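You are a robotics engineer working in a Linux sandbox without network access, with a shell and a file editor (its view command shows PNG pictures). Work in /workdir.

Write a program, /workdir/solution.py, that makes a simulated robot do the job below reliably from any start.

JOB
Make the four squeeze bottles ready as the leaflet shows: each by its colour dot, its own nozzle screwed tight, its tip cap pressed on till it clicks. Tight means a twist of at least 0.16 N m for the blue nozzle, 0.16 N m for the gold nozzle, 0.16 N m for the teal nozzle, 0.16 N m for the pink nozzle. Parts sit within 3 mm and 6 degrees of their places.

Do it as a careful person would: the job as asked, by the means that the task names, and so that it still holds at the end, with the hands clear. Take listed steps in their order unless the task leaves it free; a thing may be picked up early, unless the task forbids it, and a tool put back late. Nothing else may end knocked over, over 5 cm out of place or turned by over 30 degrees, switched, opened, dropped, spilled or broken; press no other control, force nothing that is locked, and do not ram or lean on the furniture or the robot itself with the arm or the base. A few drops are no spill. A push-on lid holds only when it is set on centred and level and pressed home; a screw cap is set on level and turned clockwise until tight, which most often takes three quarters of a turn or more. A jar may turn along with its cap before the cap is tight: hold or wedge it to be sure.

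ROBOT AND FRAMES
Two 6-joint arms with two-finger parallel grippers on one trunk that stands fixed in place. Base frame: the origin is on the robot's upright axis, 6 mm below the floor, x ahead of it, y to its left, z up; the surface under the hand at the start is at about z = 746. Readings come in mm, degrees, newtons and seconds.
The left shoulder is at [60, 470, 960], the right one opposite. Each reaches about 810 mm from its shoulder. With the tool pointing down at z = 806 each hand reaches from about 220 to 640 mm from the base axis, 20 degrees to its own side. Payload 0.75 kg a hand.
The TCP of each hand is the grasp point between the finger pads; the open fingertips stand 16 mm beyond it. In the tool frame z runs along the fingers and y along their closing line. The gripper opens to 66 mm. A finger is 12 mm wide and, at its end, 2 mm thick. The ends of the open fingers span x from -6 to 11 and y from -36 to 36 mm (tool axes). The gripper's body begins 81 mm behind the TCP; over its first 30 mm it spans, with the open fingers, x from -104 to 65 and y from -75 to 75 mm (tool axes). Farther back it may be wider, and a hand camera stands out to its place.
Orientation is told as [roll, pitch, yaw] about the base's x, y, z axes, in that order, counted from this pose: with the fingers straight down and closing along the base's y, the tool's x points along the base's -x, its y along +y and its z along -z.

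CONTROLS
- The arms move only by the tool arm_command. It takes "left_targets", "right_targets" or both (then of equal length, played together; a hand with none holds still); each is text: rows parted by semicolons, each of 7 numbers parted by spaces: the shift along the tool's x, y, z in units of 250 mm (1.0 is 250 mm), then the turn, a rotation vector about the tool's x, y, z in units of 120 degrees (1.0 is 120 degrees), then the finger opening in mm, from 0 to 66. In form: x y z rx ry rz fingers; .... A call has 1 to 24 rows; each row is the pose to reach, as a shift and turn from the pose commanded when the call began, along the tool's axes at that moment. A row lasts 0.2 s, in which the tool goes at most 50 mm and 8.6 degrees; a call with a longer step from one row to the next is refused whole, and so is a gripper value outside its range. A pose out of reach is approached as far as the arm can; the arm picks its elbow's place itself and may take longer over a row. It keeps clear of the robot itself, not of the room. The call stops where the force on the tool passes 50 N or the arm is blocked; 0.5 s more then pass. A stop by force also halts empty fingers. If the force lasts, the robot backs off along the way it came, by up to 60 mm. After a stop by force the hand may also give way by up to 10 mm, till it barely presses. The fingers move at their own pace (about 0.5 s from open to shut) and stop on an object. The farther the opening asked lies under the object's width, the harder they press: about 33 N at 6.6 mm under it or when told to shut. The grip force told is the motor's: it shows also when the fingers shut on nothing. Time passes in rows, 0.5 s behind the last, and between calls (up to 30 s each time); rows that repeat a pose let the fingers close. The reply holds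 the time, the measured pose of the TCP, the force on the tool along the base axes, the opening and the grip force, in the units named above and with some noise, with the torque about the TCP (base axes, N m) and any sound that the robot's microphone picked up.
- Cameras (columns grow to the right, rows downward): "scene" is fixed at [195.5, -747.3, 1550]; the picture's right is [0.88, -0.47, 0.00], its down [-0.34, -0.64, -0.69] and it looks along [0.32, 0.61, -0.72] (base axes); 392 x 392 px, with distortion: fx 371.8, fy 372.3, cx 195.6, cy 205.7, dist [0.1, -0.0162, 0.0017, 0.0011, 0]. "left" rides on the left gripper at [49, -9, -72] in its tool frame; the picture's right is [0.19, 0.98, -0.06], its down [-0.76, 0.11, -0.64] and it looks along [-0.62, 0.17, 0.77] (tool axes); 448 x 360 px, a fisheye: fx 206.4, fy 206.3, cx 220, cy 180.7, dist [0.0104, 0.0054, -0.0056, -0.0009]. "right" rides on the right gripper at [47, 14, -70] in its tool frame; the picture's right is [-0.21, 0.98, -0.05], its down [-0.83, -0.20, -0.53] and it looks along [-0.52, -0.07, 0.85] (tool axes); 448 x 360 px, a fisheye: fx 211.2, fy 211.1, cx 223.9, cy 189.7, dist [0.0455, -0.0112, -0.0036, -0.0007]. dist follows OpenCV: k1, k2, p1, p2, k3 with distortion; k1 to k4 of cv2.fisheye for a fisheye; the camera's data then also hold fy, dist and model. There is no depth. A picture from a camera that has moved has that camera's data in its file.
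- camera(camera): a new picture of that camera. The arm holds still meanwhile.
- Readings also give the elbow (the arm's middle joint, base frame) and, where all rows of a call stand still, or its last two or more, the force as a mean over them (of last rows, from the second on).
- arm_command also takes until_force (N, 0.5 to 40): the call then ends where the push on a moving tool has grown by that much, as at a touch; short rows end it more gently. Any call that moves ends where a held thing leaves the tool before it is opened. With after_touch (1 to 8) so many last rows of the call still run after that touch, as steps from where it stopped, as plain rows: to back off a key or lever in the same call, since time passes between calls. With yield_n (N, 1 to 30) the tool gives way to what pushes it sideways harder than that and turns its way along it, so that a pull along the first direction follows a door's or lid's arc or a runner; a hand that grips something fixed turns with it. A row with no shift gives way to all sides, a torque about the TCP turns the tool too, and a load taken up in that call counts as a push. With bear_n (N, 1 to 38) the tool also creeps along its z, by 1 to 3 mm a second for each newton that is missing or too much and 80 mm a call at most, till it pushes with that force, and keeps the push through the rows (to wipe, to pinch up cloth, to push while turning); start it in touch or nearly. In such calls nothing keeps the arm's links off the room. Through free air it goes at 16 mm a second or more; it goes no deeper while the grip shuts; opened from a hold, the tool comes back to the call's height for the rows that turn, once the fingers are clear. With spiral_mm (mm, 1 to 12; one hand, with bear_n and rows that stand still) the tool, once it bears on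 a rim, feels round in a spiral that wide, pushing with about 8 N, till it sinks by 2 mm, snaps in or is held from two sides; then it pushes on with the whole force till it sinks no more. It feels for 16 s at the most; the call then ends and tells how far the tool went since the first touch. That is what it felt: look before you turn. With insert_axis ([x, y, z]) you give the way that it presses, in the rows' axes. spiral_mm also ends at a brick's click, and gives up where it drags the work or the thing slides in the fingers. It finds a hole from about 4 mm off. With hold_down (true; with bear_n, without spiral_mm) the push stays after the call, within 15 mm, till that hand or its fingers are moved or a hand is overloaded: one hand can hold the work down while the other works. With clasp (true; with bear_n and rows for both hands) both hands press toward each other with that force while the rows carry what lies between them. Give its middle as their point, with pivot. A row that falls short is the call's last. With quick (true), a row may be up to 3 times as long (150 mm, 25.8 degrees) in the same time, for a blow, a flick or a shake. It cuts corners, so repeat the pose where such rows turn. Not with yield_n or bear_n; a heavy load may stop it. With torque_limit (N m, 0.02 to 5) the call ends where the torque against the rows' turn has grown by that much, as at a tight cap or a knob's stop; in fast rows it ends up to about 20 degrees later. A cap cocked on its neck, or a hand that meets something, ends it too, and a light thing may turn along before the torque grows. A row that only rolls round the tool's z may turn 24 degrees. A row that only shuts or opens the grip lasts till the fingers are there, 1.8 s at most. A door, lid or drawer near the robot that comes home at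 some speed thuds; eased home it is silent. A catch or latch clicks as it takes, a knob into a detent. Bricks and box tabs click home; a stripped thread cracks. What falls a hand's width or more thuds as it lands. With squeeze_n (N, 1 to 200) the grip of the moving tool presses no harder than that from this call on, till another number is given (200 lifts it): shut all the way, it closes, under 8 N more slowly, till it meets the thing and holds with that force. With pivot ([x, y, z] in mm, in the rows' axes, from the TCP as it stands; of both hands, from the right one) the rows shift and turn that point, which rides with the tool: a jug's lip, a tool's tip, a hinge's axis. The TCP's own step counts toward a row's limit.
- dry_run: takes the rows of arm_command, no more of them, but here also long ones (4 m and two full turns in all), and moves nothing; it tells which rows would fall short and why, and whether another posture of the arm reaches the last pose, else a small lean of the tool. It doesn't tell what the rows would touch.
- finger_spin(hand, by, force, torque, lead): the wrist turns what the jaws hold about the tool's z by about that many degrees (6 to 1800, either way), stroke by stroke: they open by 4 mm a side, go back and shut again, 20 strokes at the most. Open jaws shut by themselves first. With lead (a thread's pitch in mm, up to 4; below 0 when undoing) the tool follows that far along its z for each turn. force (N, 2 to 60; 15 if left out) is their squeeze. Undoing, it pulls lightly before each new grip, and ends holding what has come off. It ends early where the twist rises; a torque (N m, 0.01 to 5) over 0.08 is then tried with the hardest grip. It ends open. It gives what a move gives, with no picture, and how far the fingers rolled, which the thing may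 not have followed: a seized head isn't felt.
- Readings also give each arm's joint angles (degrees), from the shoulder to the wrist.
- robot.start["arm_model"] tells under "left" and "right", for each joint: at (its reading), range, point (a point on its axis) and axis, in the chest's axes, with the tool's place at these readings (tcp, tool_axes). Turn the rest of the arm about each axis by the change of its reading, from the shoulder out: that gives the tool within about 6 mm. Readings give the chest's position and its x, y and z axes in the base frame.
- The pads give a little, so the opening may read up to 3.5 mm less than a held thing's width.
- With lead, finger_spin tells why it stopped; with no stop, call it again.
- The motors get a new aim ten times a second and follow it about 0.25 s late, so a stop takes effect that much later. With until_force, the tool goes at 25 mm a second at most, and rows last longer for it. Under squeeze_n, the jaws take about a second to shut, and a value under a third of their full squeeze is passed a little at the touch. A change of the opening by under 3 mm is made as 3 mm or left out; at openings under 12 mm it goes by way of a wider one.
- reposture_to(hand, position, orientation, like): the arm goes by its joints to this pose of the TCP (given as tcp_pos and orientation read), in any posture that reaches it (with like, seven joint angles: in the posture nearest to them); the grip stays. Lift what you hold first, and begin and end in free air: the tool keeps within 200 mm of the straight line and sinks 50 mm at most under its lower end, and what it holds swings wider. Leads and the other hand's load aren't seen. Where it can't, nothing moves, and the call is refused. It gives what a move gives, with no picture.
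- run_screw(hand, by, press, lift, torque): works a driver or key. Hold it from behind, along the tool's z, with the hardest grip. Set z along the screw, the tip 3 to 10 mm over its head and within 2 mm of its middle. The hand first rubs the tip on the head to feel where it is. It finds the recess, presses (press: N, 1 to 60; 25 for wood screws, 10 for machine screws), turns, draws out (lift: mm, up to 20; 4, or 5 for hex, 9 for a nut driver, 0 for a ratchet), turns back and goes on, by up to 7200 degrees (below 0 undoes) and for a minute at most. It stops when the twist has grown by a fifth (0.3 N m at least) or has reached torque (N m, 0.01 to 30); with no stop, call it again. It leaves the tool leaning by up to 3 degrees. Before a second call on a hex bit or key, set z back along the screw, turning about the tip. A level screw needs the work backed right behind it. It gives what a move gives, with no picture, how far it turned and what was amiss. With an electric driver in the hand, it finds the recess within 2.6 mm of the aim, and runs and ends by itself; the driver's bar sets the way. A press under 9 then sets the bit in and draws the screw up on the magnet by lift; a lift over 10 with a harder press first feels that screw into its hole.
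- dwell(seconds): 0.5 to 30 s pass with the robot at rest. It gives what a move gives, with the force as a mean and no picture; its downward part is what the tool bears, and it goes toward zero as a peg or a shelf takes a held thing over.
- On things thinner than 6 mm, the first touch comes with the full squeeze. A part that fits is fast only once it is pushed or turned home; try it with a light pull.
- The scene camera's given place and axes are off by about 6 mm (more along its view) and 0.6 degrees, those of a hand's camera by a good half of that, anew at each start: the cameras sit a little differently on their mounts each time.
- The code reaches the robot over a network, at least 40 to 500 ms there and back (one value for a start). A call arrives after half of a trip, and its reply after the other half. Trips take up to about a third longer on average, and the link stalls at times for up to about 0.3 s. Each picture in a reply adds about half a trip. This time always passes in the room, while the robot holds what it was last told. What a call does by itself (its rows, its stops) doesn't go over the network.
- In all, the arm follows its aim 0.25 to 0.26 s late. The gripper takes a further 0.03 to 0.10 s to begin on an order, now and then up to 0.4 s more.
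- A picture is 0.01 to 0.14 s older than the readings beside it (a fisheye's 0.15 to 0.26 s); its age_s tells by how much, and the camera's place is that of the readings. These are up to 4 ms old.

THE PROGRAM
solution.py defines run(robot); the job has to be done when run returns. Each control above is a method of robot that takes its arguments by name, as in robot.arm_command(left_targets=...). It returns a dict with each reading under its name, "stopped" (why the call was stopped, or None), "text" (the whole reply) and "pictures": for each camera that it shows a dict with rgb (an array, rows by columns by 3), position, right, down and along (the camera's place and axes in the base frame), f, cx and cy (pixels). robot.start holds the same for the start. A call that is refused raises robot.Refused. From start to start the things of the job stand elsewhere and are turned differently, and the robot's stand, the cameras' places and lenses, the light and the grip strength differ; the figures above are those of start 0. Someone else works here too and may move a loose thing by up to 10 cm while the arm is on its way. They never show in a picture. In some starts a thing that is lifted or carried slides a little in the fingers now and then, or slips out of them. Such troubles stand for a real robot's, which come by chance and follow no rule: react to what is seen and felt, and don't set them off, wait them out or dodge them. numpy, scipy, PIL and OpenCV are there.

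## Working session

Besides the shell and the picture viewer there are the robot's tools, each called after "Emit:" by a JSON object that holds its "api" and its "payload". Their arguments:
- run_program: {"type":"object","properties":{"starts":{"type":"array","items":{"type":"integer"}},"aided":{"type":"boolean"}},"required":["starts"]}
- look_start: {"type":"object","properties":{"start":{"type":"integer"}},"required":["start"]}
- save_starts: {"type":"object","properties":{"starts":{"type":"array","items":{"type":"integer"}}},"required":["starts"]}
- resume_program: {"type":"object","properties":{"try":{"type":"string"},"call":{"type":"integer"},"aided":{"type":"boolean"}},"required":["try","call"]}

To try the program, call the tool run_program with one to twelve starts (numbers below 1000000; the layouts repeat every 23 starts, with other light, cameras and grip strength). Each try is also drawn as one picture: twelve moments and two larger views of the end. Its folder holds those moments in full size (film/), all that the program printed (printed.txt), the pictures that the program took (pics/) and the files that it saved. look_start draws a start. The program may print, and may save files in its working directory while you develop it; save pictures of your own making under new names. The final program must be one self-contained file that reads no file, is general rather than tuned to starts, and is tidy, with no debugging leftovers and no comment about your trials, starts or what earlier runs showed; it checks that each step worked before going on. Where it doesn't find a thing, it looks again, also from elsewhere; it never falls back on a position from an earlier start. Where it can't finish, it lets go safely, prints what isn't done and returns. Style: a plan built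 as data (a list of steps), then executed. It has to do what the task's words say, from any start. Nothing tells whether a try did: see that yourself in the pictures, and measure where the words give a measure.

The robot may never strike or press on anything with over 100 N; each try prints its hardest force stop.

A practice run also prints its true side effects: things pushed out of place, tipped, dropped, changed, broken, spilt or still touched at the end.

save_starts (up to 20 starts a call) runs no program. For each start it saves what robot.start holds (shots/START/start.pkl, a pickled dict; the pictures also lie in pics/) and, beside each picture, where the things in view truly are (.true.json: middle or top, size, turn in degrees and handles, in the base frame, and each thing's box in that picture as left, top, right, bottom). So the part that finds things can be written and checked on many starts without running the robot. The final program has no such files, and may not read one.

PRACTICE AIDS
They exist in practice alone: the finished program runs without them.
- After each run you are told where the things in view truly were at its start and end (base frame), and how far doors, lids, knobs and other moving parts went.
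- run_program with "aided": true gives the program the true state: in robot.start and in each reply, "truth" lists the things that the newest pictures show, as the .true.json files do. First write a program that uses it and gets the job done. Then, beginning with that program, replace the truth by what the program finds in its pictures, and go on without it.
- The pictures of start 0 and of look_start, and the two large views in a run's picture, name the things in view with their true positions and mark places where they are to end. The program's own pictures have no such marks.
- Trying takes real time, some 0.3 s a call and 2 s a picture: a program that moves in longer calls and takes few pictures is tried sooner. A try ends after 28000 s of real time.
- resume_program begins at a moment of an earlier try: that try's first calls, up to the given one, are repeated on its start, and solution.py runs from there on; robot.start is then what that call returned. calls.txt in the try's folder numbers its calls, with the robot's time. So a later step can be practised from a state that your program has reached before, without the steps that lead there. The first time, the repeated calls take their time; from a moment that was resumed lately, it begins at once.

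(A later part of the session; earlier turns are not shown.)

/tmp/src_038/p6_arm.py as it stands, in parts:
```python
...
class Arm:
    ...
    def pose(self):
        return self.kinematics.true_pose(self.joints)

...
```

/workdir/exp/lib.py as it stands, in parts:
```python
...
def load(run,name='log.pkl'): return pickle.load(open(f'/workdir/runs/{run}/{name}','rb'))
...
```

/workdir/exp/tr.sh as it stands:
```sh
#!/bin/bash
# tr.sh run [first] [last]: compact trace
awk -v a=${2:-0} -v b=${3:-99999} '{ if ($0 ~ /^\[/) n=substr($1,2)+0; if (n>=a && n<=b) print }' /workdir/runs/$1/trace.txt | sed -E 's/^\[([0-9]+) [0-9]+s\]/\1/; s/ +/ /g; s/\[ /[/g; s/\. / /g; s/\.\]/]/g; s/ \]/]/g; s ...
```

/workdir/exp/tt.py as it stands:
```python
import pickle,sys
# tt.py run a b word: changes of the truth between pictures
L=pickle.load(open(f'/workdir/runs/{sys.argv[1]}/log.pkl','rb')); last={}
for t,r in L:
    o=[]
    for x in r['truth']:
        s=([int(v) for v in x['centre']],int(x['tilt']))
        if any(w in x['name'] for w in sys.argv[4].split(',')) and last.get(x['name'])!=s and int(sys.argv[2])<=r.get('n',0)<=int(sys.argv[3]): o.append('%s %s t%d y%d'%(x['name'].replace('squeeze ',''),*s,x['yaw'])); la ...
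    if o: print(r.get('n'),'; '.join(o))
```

Emit:
{"api": "run_program", "payload": {"starts": [10], "aided": true}}

```text
start 10: the program ran to its end; ended at 172 s after 148 calls; force stops 0; side effects: none; picture: runs/039_start10/film.png
truly, at the start (base frame, mm): squeeze bottle holder middle [510.0, 122.0, 752.0], turned 15.0 degrees; blue squeeze bottle middle [454.0, 318.0, 788.0], turned -72.0 degrees; gold squeeze bottle middle [657.0, 418.0, 788.0], turned 75.0 degrees; teal squeeze bottle middle [372.0, 452.0, 788.0], turned 135.0 degrees; pink squeeze bottle middle [577.0, 522.0, 788.0], turned 65.0 degrees; blue nozzle middle [674.0, -263.0, 752.0], turned 80.0 degrees; gold nozzle middle [628.0, -149.0, 755.0], turned -158.0 degrees; teal nozzle middle [680.0, -209.0, 755.0], turned -58.0 degrees; pink nozzle middle [599.0, -216.0, 752.0], turned 136.0 degrees; blue tip cap middle [479.0, -192.0, 747.0], turned -131.0 degrees; gold tip cap middle [488.0, -351.0, 748.0], turned 92.0 degrees; teal tip cap middle [415.0, -145.0, 747.0], turned 97.0 degrees; pink tip cap middle [506.0, -256.0, 748.0], turned -145.0 degrees; nozzle board middle [565.0, -209.0, 737.0], turned -74.0 degrees
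truly, at the end (base frame, mm): squeeze bottle holder middle [510.0, 122.0, 752.0], turned 15.0 degrees; blue squeeze bottle middle [454.0, 318.0, 788.0], turned -72.0 degrees; gold squeeze bottle middle [657.0, 418.0, 788.0], turned 75.0 degrees; teal squeeze bottle middle [372.0, 452.0, 788.0], turned 135.0 degrees; pink squeeze bottle middle [577.0, 522.0, 788.0], turned 65.0 degrees; blue nozzle middle [674.0, -263.0, 752.0], turned 80.0 degrees; gold nozzle middle [628.0, -149.0, 755.0], turned -158.0 degrees; teal nozzle middle [680.0, -209.0, 755.0], turned -58.0 degrees; pink nozzle middle [599.0, -216.0, 752.0], turned 136.0 degrees; blue tip cap middle [479.0, -192.0, 747.0], turned -131.0 degrees; gold tip cap middle [488.0, -351.0, 748.0], turned 92.0 degrees; teal tip cap middle [415.0, -145.0, 747.0], turned 97.0 degrees; pink tip cap middle [506.0, -256.0, 748.0], turned -145.0 degrees; nozzle board middle [565.0, -209.0, 737.0], turned -74.0 degrees; bottle rack leaflet middle [809.0, 38.0, 863.0], turned -84.0 degrees
[19.21 25.14 75.07 -1.2  64.83  4.58]
1row [ 0.49 -0.19  0.26] [1.35 1.03 1.71 0.1  0.13 0.06] 0.8s
6rows [-0.71  1.13  1.69] [0.7  0.47 1.06 0.08 0.09 0.14] 1.8s
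2+6still [-0.84  2.74  3.27] [1.09 0.93 1.   0.09 0.14 0.16] 2.1s
repos [-0.66 -0.35  0.26] [0.17 0.37 0.21 0.09 0.12 0.1 ] 0.9s
dwell [0.   0.   0.   0.01 0.04 0.  ]
zero rows [[-0.1 -0.1 -0.1 -0.1 -0.1 -0.1 -0.1 -0.1]
 [-0.5 -0.5 -0.5 -0.5 -0.5 -0.5 -0.5 -0.5]
 [-0.8 -0.8 -0.8 -0.8 -0.8 -0.8 -0.8 -0.8]]
until [0.19 0.06 0.18] [1.23 0.76 0.93 0.04 0.05 0.05] 2.2s
```

```bash
cd /workdir
F='fit release\|turn 0\|fit came\|track_holder'; exp/tr.sh 038_start19 100 330 | grep -v "$F\|fit " | cut -c1-150 | uniq -w 22 | head -50; python3 exp/tt.py 038_start19 0 400 "pink squ,blue squ"; echo; exp/tr.sh 038_start11 0 130 | grep survey | cut -c1-300; exp/tr.sh 038_start6 1030 1100 | grep -v "$F" | cut -c1-120 | uniq -w 22; python3 exp/tt.py 038_start6 1030 1100 "pink tip"
```

```text
114 survey -> (('blue', 'gold', 'teal', 'pink'), ['NONE', '[-1 -1 -3] l0/0', '[0 1 -2] l0/0', '[-1 0 -2] l0/0', '[2 2 -1] l90/90', '[1 0 -1] l90/90', 
114 mount blue bottle
121 inspect -> [-1 0 -2] l0/0
121 pick_up L blue bottle pitch45/w21 [546 331 845] t45
Setback: the fingers did not get a proper hold of the blue bottle
128 recover
130 find_holder
139 mount blue bottle
146 inspect -> [-1 0 -2] l0/0
146 pick_up L blue bottle pitch-45/w21 [543 333 843] t45
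152 close_on -> w-1.0 [-0.8 0.5 -1.8 -0.3 0.3 0.2]
154 check_grip -> ('[0 1 -2] l1/1', ([-31.6, 0.9, 46.2]))
154 set_in_place L [644 74 844] t45
159 check_grip -> ('[-1 1 0] l1/1', ([-31.8, 0.8, 46]))
168 lower -> 0.58 [-0.2 -0.5 0.6 -0.2 0 0]
169 press -> 1 
177 review -> 1 ('[1 2 0] l0/0', False, 0, ([0.6, 0.9, 1.2]))
177 mount gold bottle
183 inspect -> [1 2 -3] l0/0
183 pick_up L gold bottle pitch50/w38 [466 453 814] t50
189 close_on -> w-0.7 [-0.1 0.9 -0.9 0.1 0.2 0.5]
191 check_grip -> ('[2 1 -3] l1/1', ([20 , 0.9, 19.5]))
191 set_in_place L [590 59 817] t48
195 check_grip -> ('[2 2 0] l1/2', ([20 , 0.9, 19.6]))
204 lower -> 0.641 [-0.5 -0.4 0.6 0 0.2 0.1]
205 press -> 1 
213 review -> 1 ('[-1 -1 0] l0/0', False, 0, ([-2.7, -0.6, 1]))
213 mount teal bottle
219 inspect -> [-1 -1 -2] l0/0
219 pick_up L teal bottle pitch40/w38 [414 326 815] t40
227 close_on -> w-0.7 [1 0.8 -0.1 0.1 0.1 0]
229 check_grip -> ('[-1 -1 -4] l2/0', ([19.3, 0.4, 22.3]))
229 set_in_place L [533 45 819] t38
232 check_grip -> ('[0 -1 -1] l1/2', ([19.4, 0.4, 22.7]))
241 lower -> -0.465 [-1.3 -0.3 -0.5 -0.1 0.2 0.2]
242 press -> 1 
250 review -> 1 ('[2 2 -3] l0/0', False, 0, ([0.1, 2.4, -1.5]))
250 mount pink bottle
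254 review -> 0 ('NONE', False, 0, False)
254 find pink bottle 
297 inspect -> [1 -1 1] l102/102
Setback: there is no way to get the pink bottle to its place
297 recover
297 find_holder
307 mount pink bottle
313 inspect -> [0 1 1] l101/102
Setback: there is no way to get the pink bottle to its place
313 recover
313 find_holder
322 mount pink bottle
None blue bottle [540, 324, 792] t0 y-57; pink bottle [632, 285, 792] t0 y157
154 blue bottle [538, 324, 834] t1 y-57
159 blue bottle [649, 72, 832] t1 y13; pink bottle [701, 258, 761] t102 y-16
172 blue bottle [649, 72, 795] t0 y13
245 blue bottle [649, 73, 795] t0 y13

118 survey -> (('blue', 'gold', 'teal', 'pink'), ['[0 2 -3] l0/0', '[0 2 -2] l0/0', '[1 1 -1] l0/0', 'NONE', '[0 -1 -3] l90/90', '[0 -1 -4] l90/90', '[0 0 0] l90/90', 'NONE', '[-1 -1 -1] l90/90', '[-1 -1 -2] l90/90', '[-1 -1 4] l90/90', '[-1 0 -2] l90/90'])
1034 fit track_stack q0.62/218 [1 -1.4 -0.8 0.1 -0.1 -1.7]
1034 fit review q0.79/127 [0.1 0.5 -0.4]
1034 review -> 1 ('[-1 -1 0] l0/0', np.True_, 822, ([2.6, 0.5, -5.5]))
1034 mount pink tip cap
1040 inspect -> [-4 1 -3] l90/90
1040 pick_up R pink tip cap pitch50/w12 [416 -408 747] t40
1044 fit reach_over q0.75/47 [2 0 -0.4 0 0.1 0.1]
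1048 close_on -> w-0.2 [-2.4 0 0.8 0.2 0.6 0.1]
1050 fit check_grip q0.79/19 [-0.3 0.4 0.1 0 0 -0.1]
1050 check_grip -> ('[-2 0 -3] l90/91', ([0 , 0.2, 12.6]))
1050 set_in_place R [601 7 877] t49
1054 fit check_grip q0.70/19 [0 0.1 -0.1 -0.1 0 0]
1054 check_grip -> ('[0 0 2] l0/1', ([0.1, 0.3, 12.7]))
1054 fit track_stack q0.56/107 [-0.5 0.4 -0.1]
1062 lower -> 1.22 [-0.1 0.4 1.2 0 -0.2 0.3]
Setback: stopped in row 3 (right hand): the held thing left the tool; the commanded pose is now the measured one
1073 recover
Setback: the pink tip cap has slipped out of the fingers
1075 recover
1077 find_holder
1086 mount pink tip cap
1090 fit track_stack q0.50/252 [1.5 -0.9 -0.7 0.1 0 -0.4]
1090 fit review q0.00/78 [0 0 0]
1090 review -> 0 ('NONE', False, 0, False)
1090 find pink tip cap 
1031 pink tip cap [415, -400, 739] t90 y-33
1050 pink tip cap [413, -401, 782] t91 y-99
1054 pink tip cap [610, 16, 888] t1 y-128
1080 pink tip cap [642, 122, 739] t90 y162
```

```bash
cd /workdir/exp && python3 - <<'EOF'
from lib import *
for run,a,b,name in (('038_start6',1061,1073,'pink tip cap'),('038_start6',1158,1172,'teal tip cap'),('038_start19',126,128,'blue squeeze bottle')):
  for n,k,kw,r in load(run,'moves.pkl'):
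    h='left' if 'left_targets' in kw or kw.get('hand')=='left' else 'right'
    if a<=n<=b: print(n,np.round(r[h+'_tcp_pos'],1),'F',np.round(r[h+'_contact_force']),'w',r[h+'_grip_width'],r[h+'_finger_force'],np.array(r['tr'].get(name,[0])).astype(int),r.get('heard') or '')
EOF
grep -h HEARD ../runs/038*/trace.txt | cut -c1-60 | tr '\n' ' '; python3 - <<'EOF'
import pickle
r=pickle.load(open('/workdir/shots/0/start.pkl','rb')); print(r['arm_model']['left']['range'],r['arm_model']['right']['range'])
EOF
```

```text
1061 [604.2   9.1 881.1] F [-6. -5.  6.] w 11.8 16.2 [ 610   17  866    1 -128] 
1062 [603.7  10.3 881.2] F [-13. -10.   2.] w 11.8 16.1 [ 610   18  866    1 -128] 
1063 [603.9  10.5 881.2] F [-13. -10.   2.] w 11.5 33.1 [ 610   18  866    1 -128] 
1064 [604.    9.6 880.9] F [ 3.  2. 10.] w 11.5 32.7 [ 609   17  866    1 -128] 
1065 [604.2   9.5 880.6] F [ 1.  0. 16.] w 11.5 33.5 [ 610   17  865    1 -128] 
1066 [604.5   9.3 880.3] F [13.  8. 20.] w 11.5 32.4 [ 610   17  865    0 -127] 
1067 [604.1   9.1 879.8] F [ 4.  4. 22.] w 11.5 33.0 [ 609   17  865    1 -127] 
1068 [603.2   8.4 877.2] F [10.  5. 22.] w 11.5 32.9 [ 609   17  865    1 -124] 
1069 [602.9   7.4 869.8] F [-1. -3. 26.] w 11.2 33.4 [ 610   17  865    1 -114] 
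1070 [603.6   7.9 869.6] F [-2. -5. 33.] w 11.2 33.2 [ 611   18  865    0 -114] 
1071 [603.8   9.1 869. ] F [-3. -7. 36.] w 11.2 33.4 [ 611   19  865    1 -114] 
1072 [602.4   8.5 864.9] F [-3. -8. 39.] w 10.6 31.1 [ 612   23  866    2 -123] 
1073 [604.4   8.3 868.1] F [10.  7.  2.] w 0.0 26.1 [ 618   26  867    5 -136] 
1158 [549.3  21.6 887.5] F [-2. -1.  4.] w 11.8 16.0 [ 550   32  872    0 -125] 
1159 [549.5  21.  883.9] F [2. 2. 4.] w 11.8 16.1 [ 550   31  869    0 -125] 
1160 [549.5  21.2 880.8] F [-1. -0.  6.] w 11.8 15.9 [ 550   32  866    0 -125] 
1161 [549.1  21.4 880.9] F [-3. -1.  3.] w 11.8 16.6 [ 550   32  866    1 -125] 
1162 [549.1  21.3 880.8] F [-9. -7.  3.] w 11.5 32.9 [ 550   32  866    0 -125] 
1163 [549.1  21.2 880.4] F [3. 2. 9.] w 11.5 33.1 [ 549   32  865    0 -125] 
1164 [548.4  20.8 879.6] F [-5. -2. 11.] w 11.5 33.0 [ 548   31  865    0 -124] snap
1165 [548.1  21.4 881.3] F [-8. -5. -2.] w 11.5 33.3 [ 548   32  866    0 -124] 
1166 [549.2  21.4 882.1] F [ 2. -0. -0.] w 16.6 0.0 [ 550   32  864    0 -124] 
1167 [548.4  21.6 882.5] F [-6. -4. -1.] w 26.6 0.2 [ 550   32  864    0 -124] 
1169 [547.8  23.2 929.9] F [ 1.  0. -6.] w 26.6 0.1 [ 550   32  864    0 -124] 
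1170 [544.6   2.2 924.9] F [-10.  -9.  -2.] w 26.6 0.2 [ 550   32  864    0 -124] 
1172 [495.7  23.8 908.2] F [-4. -9.  2.] w 26.6 0.1 [ 550   32  864    0 -124] 
126 [539.1 330.5 845. ] F [2. 0. 2.] w 36.0 0.0 [540 324 792   0 -57] 
127 [539.4 332.  840. ] F [-10.   1.   2.] w 36.0 0.1 [540 324 792   0 -57] 
128 [540.3 332.6 839.4] F [-10.   0.   3.] w 27.8 15.2 [540 324 792   0 -57] 
[885 1158s]      HEARD snap [-0.3 -0.6  8.5] [952 1242s]      HEARD snap [ 4.7  0.5 10.4] [993 1290s]      HEARD snap [1.  1.1 7.3] [1031 1335s]      HEARD snap [ 1.7  7.7 11.1] [1044 1331s]      HEARD snap [ 4.2  4.1 16. ] [1115 1421s]      HEARD snap [ 4.9  5.5 13.3] [1157 1475s]      HEARD snap [ 1.7  4.4 13.2] [1198 1528s]      HEARD snap [ 0.1  1.7 21. ] [974 1314s]      HEARD snap [ 5.5  6.1 24.9] [1014 1371s]      HEARD snap [ 4.2  2.9 19.7] [1058 1435s]      HEARD snap [ 4.   4.7 22.1] [1103 1502s]      HEARD snap [ 1.1 -1.1 27.5] [1164 1523s]      HEARD snap [-4.9 -2.4 11.1] [1203 1571s]      HEARD snap [-1.3 -4.1 16. ] [1243 1615s]      HEARD snap [-1.4 -6.9 19.3] [[-175.0, 175.0], [-104.0, 70.0], [0.0, 0.0], [2.0, 178.0], [-175.0, 175.0], [-105.0, 126.0], [-175.0, 175.0]] [[-175.0, 175.0], [-104.0, 70.0], [0.0, 0.0], [2.0, 178.0], [-175.0, 175.0], [-105.0, 126.0], [-175.0, 175.0]]
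```

```bash
cd /workdir && wc -l src/*.py && cat src/p1_geometry.py src/p2_kinematics.py src/p6_arm.py
```

```text
  122 src/p1_geometry.py
   74 src/p2_kinematics.py
  195 src/p3_views.py
  128 src/p4_holder.py
  288 src/p5_parts.py
  207 src/p6_arm.py
  225 src/p7_scene.py
  191 src/p8_looking.py
  111 src/p9_planning.py
  251 src/pa_work.py
   62 src/pb_plan.py
 1854 total
"""Readies four squeeze bottles: each into its pocket, nozzle screwed tight, tip cap clicked on.

The hands first calibrate themselves on the holder and survey the table. The job is then a list of
steps; every step looks for its part, carries it (with regrasps or a change of hands where reach or
the part's attitude call for it), fits it and checks the result. Units are mm, degrees and newtons.
"""
import itertools
from dataclasses import dataclass, field
from functools import cached_property

import cv2
import numpy as np
from scipy.linalg import block_diag
from scipy.spatial import ConvexHull
from scipy.spatial.transform import Rotation

HANDS = ("left", "right")
COLOURS = ("pink", "teal", "gold", "blue")
UP = np.array([0.0, 0.0, 1.0])


class Setback(Exception):
    """A step did not work out; it may be tried again."""


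# ------------------------------------------------------------------------------------------------
# Geometry. Poses are 4 x 4 matrices; all helpers also take stacks of them.
# ------------------------------------------------------------------------------------------------

def norm(v):
    return np.linalg.norm(v, axis=-1)


def unit(v):
    return v / (norm(v)[..., None] + 1e-12)


def turn(vector):
    vector = np.asarray(vector, float)
    matrices = Rotation.from_rotvec(vector.reshape(-1, 3), degrees=True).as_matrix()
    return matrices.reshape(vector.shape[:-1] + (3, 3))


def turn_vector(matrix):
    return Rotation.from_matrix(matrix.reshape(-1, 3, 3)).as_rotvec(degrees=True).reshape(matrix.shape[:-1])


def about(axis, angle):
    """The rotation about the axis "x", "y" or "z"."""
    k = "xyz".index(axis)
    i, j = (k + 1) % 3, (k + 2) % 3
    angle = np.radians(angle)
    matrix = np.zeros(np.shape(angle) + (3, 3))
    matrix[..., k, k] = 1
    matrix[..., i, i] = matrix[..., j, j] = np.cos(angle)
    matrix[..., j, i] = np.sin(angle)
    matrix[..., i, j] = -np.sin(angle)
    return matrix


def frame(position=(0, 0, 0), rotation=np.eye(3)):
    position = np.asarray(position, float)
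    pose = np.zeros(np.broadcast_shapes(position.shape[:-1], rotation.shape[:-2]) + (4, 4))
    pose[..., :3, :3], pose[..., :3, 3], pose[..., 3, 3] = rotation, position, 1
    return pose


def place(pose):
    return pose[..., :3, 3]


def axes(pose):
    return pose[..., :3, :3]


def inverse(pose):
    back = axes(pose).swapaxes(-1, -2)
    return frame(-(back @ place(pose)[..., None])[..., 0], back)


def carry(pose, points):
    """Rows of points from the pose's frame into the frame that the pose is given in."""
    return np.asarray(points, float) @ axes(pose).swapaxes(-1, -2) + place(pose)[..., None, :]


def shifted(pose, shift):
    return frame(place(pose) + shift, axes(pose))


def nudged(pose, change):
    """The pose shifted by change[:3] and turned by change[3:] about its own origin."""
    return frame(place(pose) + change[..., :3], turn(change[..., 3:]) @ axes(pose))


def gap(pose, other):
    """The nudge that takes other to pose."""
    return np.concatenate([place(pose) - place(other), turn_vector(axes(pose) @ axes(other).swapaxes(-1, -2))], -1)


def heading(v):
    return np.degrees(np.arctan2(v[..., 1], v[..., 0]))


def lean(pose):
    """The angle between the pose's z axis and straight up."""
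    return np.degrees(np.arccos(np.clip(pose[..., 2, 2], -1, 1)))


def wrap(angle, period=360):
    return (angle + period / 2) % period - period / 2


def tool_axes(azimuth, tilt, roll=0):
    """The tool pointing down, rolled about itself, then with its fingers swung towards the azimuth."""
    return about("z", azimuth) @ about("y", np.negative(tilt)) @ about("z", roll) @ about("y", 180)


def grid(*values):
    """All combinations of the values, one to a row."""
    return np.stack(np.meshgrid(*values, indexing="ij"), -1).reshape(-1, len(values)).astype(float)


# ------------------------------------------------------------------------------------------------
# Kinematics
# ------------------------------------------------------------------------------------------------

UPPER_ARM, FOREARM, HAND_LENGTH, ELBOW_CRANK = 305.85, 300.0, 199.7, 11.23

# What the readings miss, and how large each part is expected to be.
ERROR_SIZES = np.concatenate([
    [0.4, 0.3, 0.4, 1.5, 1.5, 1.5],      # zero of each joint
    [0.3, 0.3, 0.3, 0.4, 0.4, 0.3],      # drift of each joint per radian
    [0.3, 0.3, 0.3, 0.3],                # sag of shoulder, elbow, forearm and wrist
    [3.0, 3.0, 3.0, 0.5, 0.5, 0.5],      # place of the arm on the trunk
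    [3.0, 3.0, 4.0, 0.35, 0.35, 0.35],   # place of the camera on the hand
])


class Kinematics:
    """One arm's geometry, with what calibration has learnt about its errors."""

    def __init__(self, shoulder, camera_mount):
        self.shoulder, self.camera_mount = np.array(shoulder, float), camera_mount
        self.errors = np.zeros(len(ERROR_SIZES))

    def links(self, q):
        """The poses of elbow, wrist and tool."""
        waist = about("z", q[..., 0])
        elbow = self.shoulder + UPPER_ARM * (waist @ about("y", q[..., 1] + ELBOW_CRANK))[..., 2]
        forearm = waist @ about("y", q[..., 1] + q[..., 2])
        wrist = frame(elbow + FOREARM * forearm[..., 2], forearm @ about("z", q[..., 3]))
        tool = axes(wrist) @ about("y", q[..., 4]) @ about("z", q[..., 5])
        return frame(elbow, forearm), wrist, frame(place(wrist) + HAND_LENGTH * tool[..., 2], tool)

    def read_pose(self, q):
        return self.links(q)[2]

    def read_joints(self, pose):
        """The joints at which the robot would read this pose; NaN where it is out of reach."""
        wrist = place(pose) - HAND_LENGTH * pose[..., :3, 2] - self.shoulder
        cosine = (norm(wrist) ** 2 - UPPER_ARM ** 2 - FOREARM ** 2) / (2 * UPPER_ARM * FOREARM)
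        bend = np.arccos(np.where(np.abs(cosine) < 1.01, np.clip(cosine, -1, 1), np.nan))
        raised = (np.arctan2(norm(wrist[..., :2]), wrist[..., 2])
                  - np.arctan2(FOREARM * np.sin(bend), UPPER_ARM + FOREARM * np.cos(bend)))
        waist, raised, bend = heading(wrist), np.degrees(raised), np.degrees(bend)
        rest = (about("z", waist) @ about("y", raised + bend)).swapaxes(-1, -2) @ axes(pose)
        return np.stack([waist, raised - ELBOW_CRANK, bend + ELBOW_CRANK, heading(rest[..., 2]), lean(rest),
                         heading(rest[..., 2, :] * [-1, 1, 1])], -1)

    def loads(self, q):
        """The hand's weight on each joint, about 1 where it has its full leverage."""
        elbow, wrist, tool = self.links(q)
        mass = place(wrist) + 100 * tool[..., :3, 2]
        hinges = [(self.shoulder, UP, 500), (self.shoulder, elbow[..., :3, 1], 500), (place(elbow), elbow[..., :3, 1], 300),
                  *((place(wrist), axis, 100) for axis in (wrist[..., :3, 2], wrist[..., :3, 1], tool[..., :3, 2]))]
        return np.stack([np.cross(mass - at, axis)[..., 2] / lever for at, axis, lever in hinges], -1)

    def true_pose(self, q, errors=None):
        errors = self.errors if errors is None else errors
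        loads = self.loads(q)
        q = q + errors[..., 0:6] + errors[..., 6:12] * np.radians(q - [0, 30, 70, 0, 60, 0])
        q[..., 1:5] += errors[..., 12:16] * loads[..., 1:5]
        base = frame(self.shoulder)
        return nudged(base, errors[..., 16:22]) @ inverse(base) @ self.read_pose(q)

    def true_mount(self, errors=None):
        return nudged(self.camera_mount, (self.errors if errors is None else errors)[..., 22:28])

    def joints_for(self, pose):
        """The joint readings at which the tool truly has this pose."""
        q = self.read_joints(pose)
        for _ in range(2):
            q = self.read_joints(pose @ inverse(self.true_pose(q)) @ self.read_pose(q))
        return q


# ------------------------------------------------------------------------------------------------
# Moving an arm
# ------------------------------------------------------------------------------------------------

WIDE_OPEN = 66.0
LIGHT_GRIP, FULL_GRIP = 17, 200
JOINT_LOW = np.array([-110, -60, 30, -168, 12, -168])
JOINT_HIGH = np.array([110, 68, 165, 168, 122, 168])

# Balls (x, y, z, radius; tool axes) that cover the gripper's rail, camera, bracket, motor and wrist.
GRIPPER_BALLS = np.vstack([grid([-15, 5], np.linspace(-65, 65, 10), [-87], [15]),
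                           grid([25, 40, 55], [-13, 0, 13], [-83], [14]),
                           grid([-50, -66, -82, -98], [-10, 10], [-112], [19]),
                           grid([-50, -75, -95], [0], [-125], [24]),
                           grid([0], [0], [-125, -150, -175, -200], [40])])


def joint_room(q):
    """How far the joints are inside the range that is used, the bracket clear of the forearm; else negative."""
    forearm = -(about("y", q[..., 4]) @ about("z", q[..., 5]))[..., 2, :]
    bracket = np.degrees(np.arccos(forearm @ [-0.8, 0, 0.59])) - 28
    return np.nan_to_num(np.minimum(np.minimum(q - JOINT_LOW, JOINT_HIGH - q).min(-1), bracket), nan=-999)


def joint_travel(q, other):
    return norm((q - other) * [1, 1, 0.7, 0.5, 0.5, 0.3])


class Arm:
    """One arm. Each joint lags its aim by a sag and a dead band, which the aims sent make up for."""

    IDLE_BAND = np.array([0.17, 0.36, 0.34, 0.18, 0.21, 0.19])
    LOAD_BAND = np.array([0, 0.8, 0.08, 0, 0, 0])
    LOAD_SAG = np.array([0, 1.42, 0.36, 0.49, 0.13, 0])
    LEARNING_RATE = np.array([0.1, 0.17, 0.08, 0.06, 0.06, 0.06])
    STIFFNESS = np.array([2.0, 4.6, 5.0, 1.0, 1.5, 0.2])     # N m per degree

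    def __init__(self, robot, side):
        self.robot, self.side, self.reply = robot, side, robot.start
        shoulder = np.add(robot.start["chest position"], robot.start["arm_model"][side]["point"][1])
        self.picture = robot.start["pictures"][side]
        self.kinematics = Kinematics(shoulder, inverse(self.read_pose) @ camera_pose(self.picture))
        self.outward = np.sign(shoulder[1])
        self.aim = None                        # not known at the start and after a stop
        self.extra_sag, self.extra_band = np.zeros(6), np.zeros(6)
        self.asked_opening, self.sounds = WIDE_OPEN, ""
        self.home = self.kinematics.read_joints(frame([330, shoulder[1], 1020], tool_axes(0, 0)))
        self.load, self.grip = None, None      # the part in the hand, and its pose in the tool's frame

    def reading(self, name):
        return np.array(self.reply[f"{self.side}_{name}"], float)

    @property
    def read_pose(self):
        rotation = Rotation.from_euler("xyz", self.reading("orientation"), degrees=True).as_matrix()
        return frame(self.reading("tcp_pos"), rotation @ about("y", 180))

    @property
    def joints(self):
        return self.kinematics.read_joints(self.read_pose)

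    @property
    def pose(self):
        return self.kinematics.true_pose(self.joints)

    @property
    def opening(self):
        return float(self.reading("grip_width"))

    @property
    def clicked(self):
        return "snap" in self.sounds or "click" in self.sounds

    def height_over(self, target):
        return self.pose[2, 3] - target[2, 3]

    def look(self):
        self.picture = self.robot.camera(camera=self.side)["pictures"][self.side]
        return View(self.picture, self.kinematics, self.joints, self.opening)

    def balls(self, q, opening):
        """Centres and radii of balls that cover fingers, gripper and forearm, for each row of joints."""
        fingers = np.vstack([finger_rings(opening, side, FINGER_LEVELS).reshape(-1, 3) for side in (-1, 1)])
        forearm = carry(self.kinematics.links(q)[1], grid([0], [0], [-40, -80, -120, -160]))
        centres = np.concatenate([carry(self.kinematics.true_pose(q), np.vstack([fingers, GRIPPER_BALLS[:, :3]])), forearm], 1)
        return centres, np.r_[np.zeros(len(fingers)), GRIPPER_BALLS[:, 3], np.full(4, 36)]

    def facing(self, spot, distance, rotation):
        """The tool pose that has the spot in the open part of the camera's picture."""
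        ahead = place(self.kinematics.true_mount()) + np.multiply.outer(distance, [-0.12, 0, 0.99])
        return frame(spot - (rotation @ ahead[..., None])[..., 0], rotation)

    def anchor(self):
        """Gives the arm the aim that keeps it where it is, so that its commanded pose is known."""
        aim = self.aims_for(self.joints, 0)
        pose = self.kinematics.read_pose(aim)
        orientation = Rotation.from_matrix(axes(pose) @ about("y", 180)).as_euler("xyz", degrees=True)
        self.reply = self.robot.reposture_to(hand=self.side, position=place(pose).tolist(), orientation=orientation.tolist(),
                                             like=self.reading("joint angles").tolist())
        self.aim = aim

    def play(self, steps, **options):
        """One call. Any stop but that at an asked torque is a setback."""
        rows = np.c_[place(steps) / 250, turn_vector(axes(steps)) / 120, np.full(len(steps), self.asked_opening)]
        targets = "; ".join(" ".join(f"{number:.6f}" for number in row) for row in rows)
        self.reply = self.robot.arm_command(**{f"{self.side}_targets": targets}, **options)
        self.sounds += str(self.reply.get("heard") or "")
        if self.reply["stopped"]:
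            self.aim = None
            if "torque grew" not in self.reply["stopped"]:
                raise Setback(self.reply["stopped"])

    def between(self, waypoints, shift, angle):
        """Rows of joints from the first waypoint through the others, in which the tool takes steps up to that long."""
        rows = []
        for a, b in zip(waypoints, waypoints[1:]):
            poses = self.kinematics.read_pose(np.linspace(a, b, 21))
            change = gap(poses[1:], poses[:-1])
            rows.append(np.linspace(a, b, int(20 * max(norm(change[:, :3]).max() / shift, norm(change[:, 3:]).max() / angle)) + 2)[1:])
        return np.vstack(rows)

    def send(self, aims, **options):
        if self.aim is None:
            self.anchor()
        aims = self.between([self.aim, *aims], 48, 8.3)
        for batch in np.split(aims, range(24, len(aims), 24)):
            steps = inverse(self.kinematics.read_pose(self.aim)) @ self.kinematics.read_pose(batch)
            self.aim = batch[-1]
            self.play(steps, **options)
            if self.aim is None:
                break

    def aims_for(self, q, ways):
        """The aims that bring the joints to q, each coming from below (1), from above (-1) or standing there (0)."""
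        loads = self.kinematics.loads(q)
        return q + ways * (self.IDLE_BAND + self.LOAD_BAND * np.abs(loads) + self.extra_band) - self.LOAD_SAG * loads - self.extra_sag

    def follow(self, path, free=True, **options):
        """Goes through the rows of joints. A move through free air also updates sag and dead band."""
        path = np.vstack([self.joints, path])
        ways = np.clip(np.diff(path, axis=0) / 0.06, -1, 1)
        aims = self.aims_for(path, np.vstack([0.8 * ways[0], ways]))
        if options:
            self.send(aims[:1])     # a torque is watched about the turn of a call's first row, so the slack is taken up before
        self.send(aims[bool(options):], **options)
        if free:
            miss = self.LEARNING_RATE * np.clip(self.joints - path[-1], -0.6, 0.6)
            self.extra_sag = np.clip(self.extra_sag + miss, -0.5, 0.5)
            self.extra_band = np.clip(self.extra_band - miss * ways[-1], -0.7 * self.IDLE_BAND, 1.2 * self.IDLE_BAND)

    def swing(self, waypoints):
        """Goes by the joints through the waypoints, slowing down at the end."""
        waypoints = np.vstack([self.joints, *waypoints])
        waypoints = waypoints[np.r_[True, True, joint_travel(waypoints[2:], waypoints[1:-1]) > 0]]
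        path = np.vstack([self.joints, self.between(waypoints, *((30, 5) if self.load else (42, 7)))])
        self.follow(np.vstack([path[1:-1], (path[-2] + 2 * path[-1]) / 3, path[-1]]))

    def trace(self, poses, free=True, **options):
        path = self.kinematics.joints_for(poses)
        if joint_room(path).min() < -8 or np.abs(np.diff(np.vstack([self.joints, path]), axis=0)).max() > 60:
            raise Setback(f"the {self.side} arm cannot reach there")
        self.follow(path, free, **options)

    def slide(self, target, step=8.0, free=True):
        """Goes straight to the target."""
        change = gap(target, self.pose)
        count = int(max(norm(change[:3]) / step, norm(change[3:]) / 4)) + 1
        self.trace(nudged(self.pose, np.linspace(0, 1, count + 1)[1:, None] * change), free)

    def settle(self, target, tolerance=0.9):
        """Homes in on the target."""
        for attempt in range(6):
            change = gap(target, self.pose)
            if norm(change[:3]) < tolerance + 0.15 * attempt and norm(change[3:]) < 1.2:
                return
            self.slide(target)

    def lower(self, target, contact):
        """Goes down on the target in steps, expecting to touch from that height on; gives the height reached."""
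        steps = np.arange(0, self.height_over(target), 4) if contact == np.inf else contact + np.array([9, 5, 2, -1, -4, -7, -12, -20, -30])
        for height in np.unique(np.maximum(steps, 0))[::-1]:
            self.slide(shifted(target, height * UP), 4, free=height > contact)
            if height < contact and self.height_over(target) > height + 3.3:
                break
        return self.height_over(target)

    def press(self, forces, done):
        """Pushes straight down with one force after the other until done, then eases off; tells whether it is done."""
        line, trim = self.pose, 0
        levers = (self.kinematics.read_pose(self.joints + 0.01 * np.eye(6)) - self.read_pose)[:, 2, 3] / np.radians(10)
        for force in forces:
            if done():
                break
            on_line = self.kinematics.joints_for(shifted(line, self.height_over(line) * UP))
            trim += 0.7 * (on_line - self.joints)
            self.send([self.aims_for(on_line, -np.clip(levers / 0.03, -1, 1)) + trim - force * levers / self.STIFFNESS] * 2)
        self.ease_off()
        return done()

    def ease_off(self):
        self.send([self.aims_for(self.joints, 0)])

    def set_fingers(self, opening, squeeze=FULL_GRIP):
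        self.asked_opening = opening
        self.play(frame(np.zeros((2, 3))), squeeze_n=squeeze)
```

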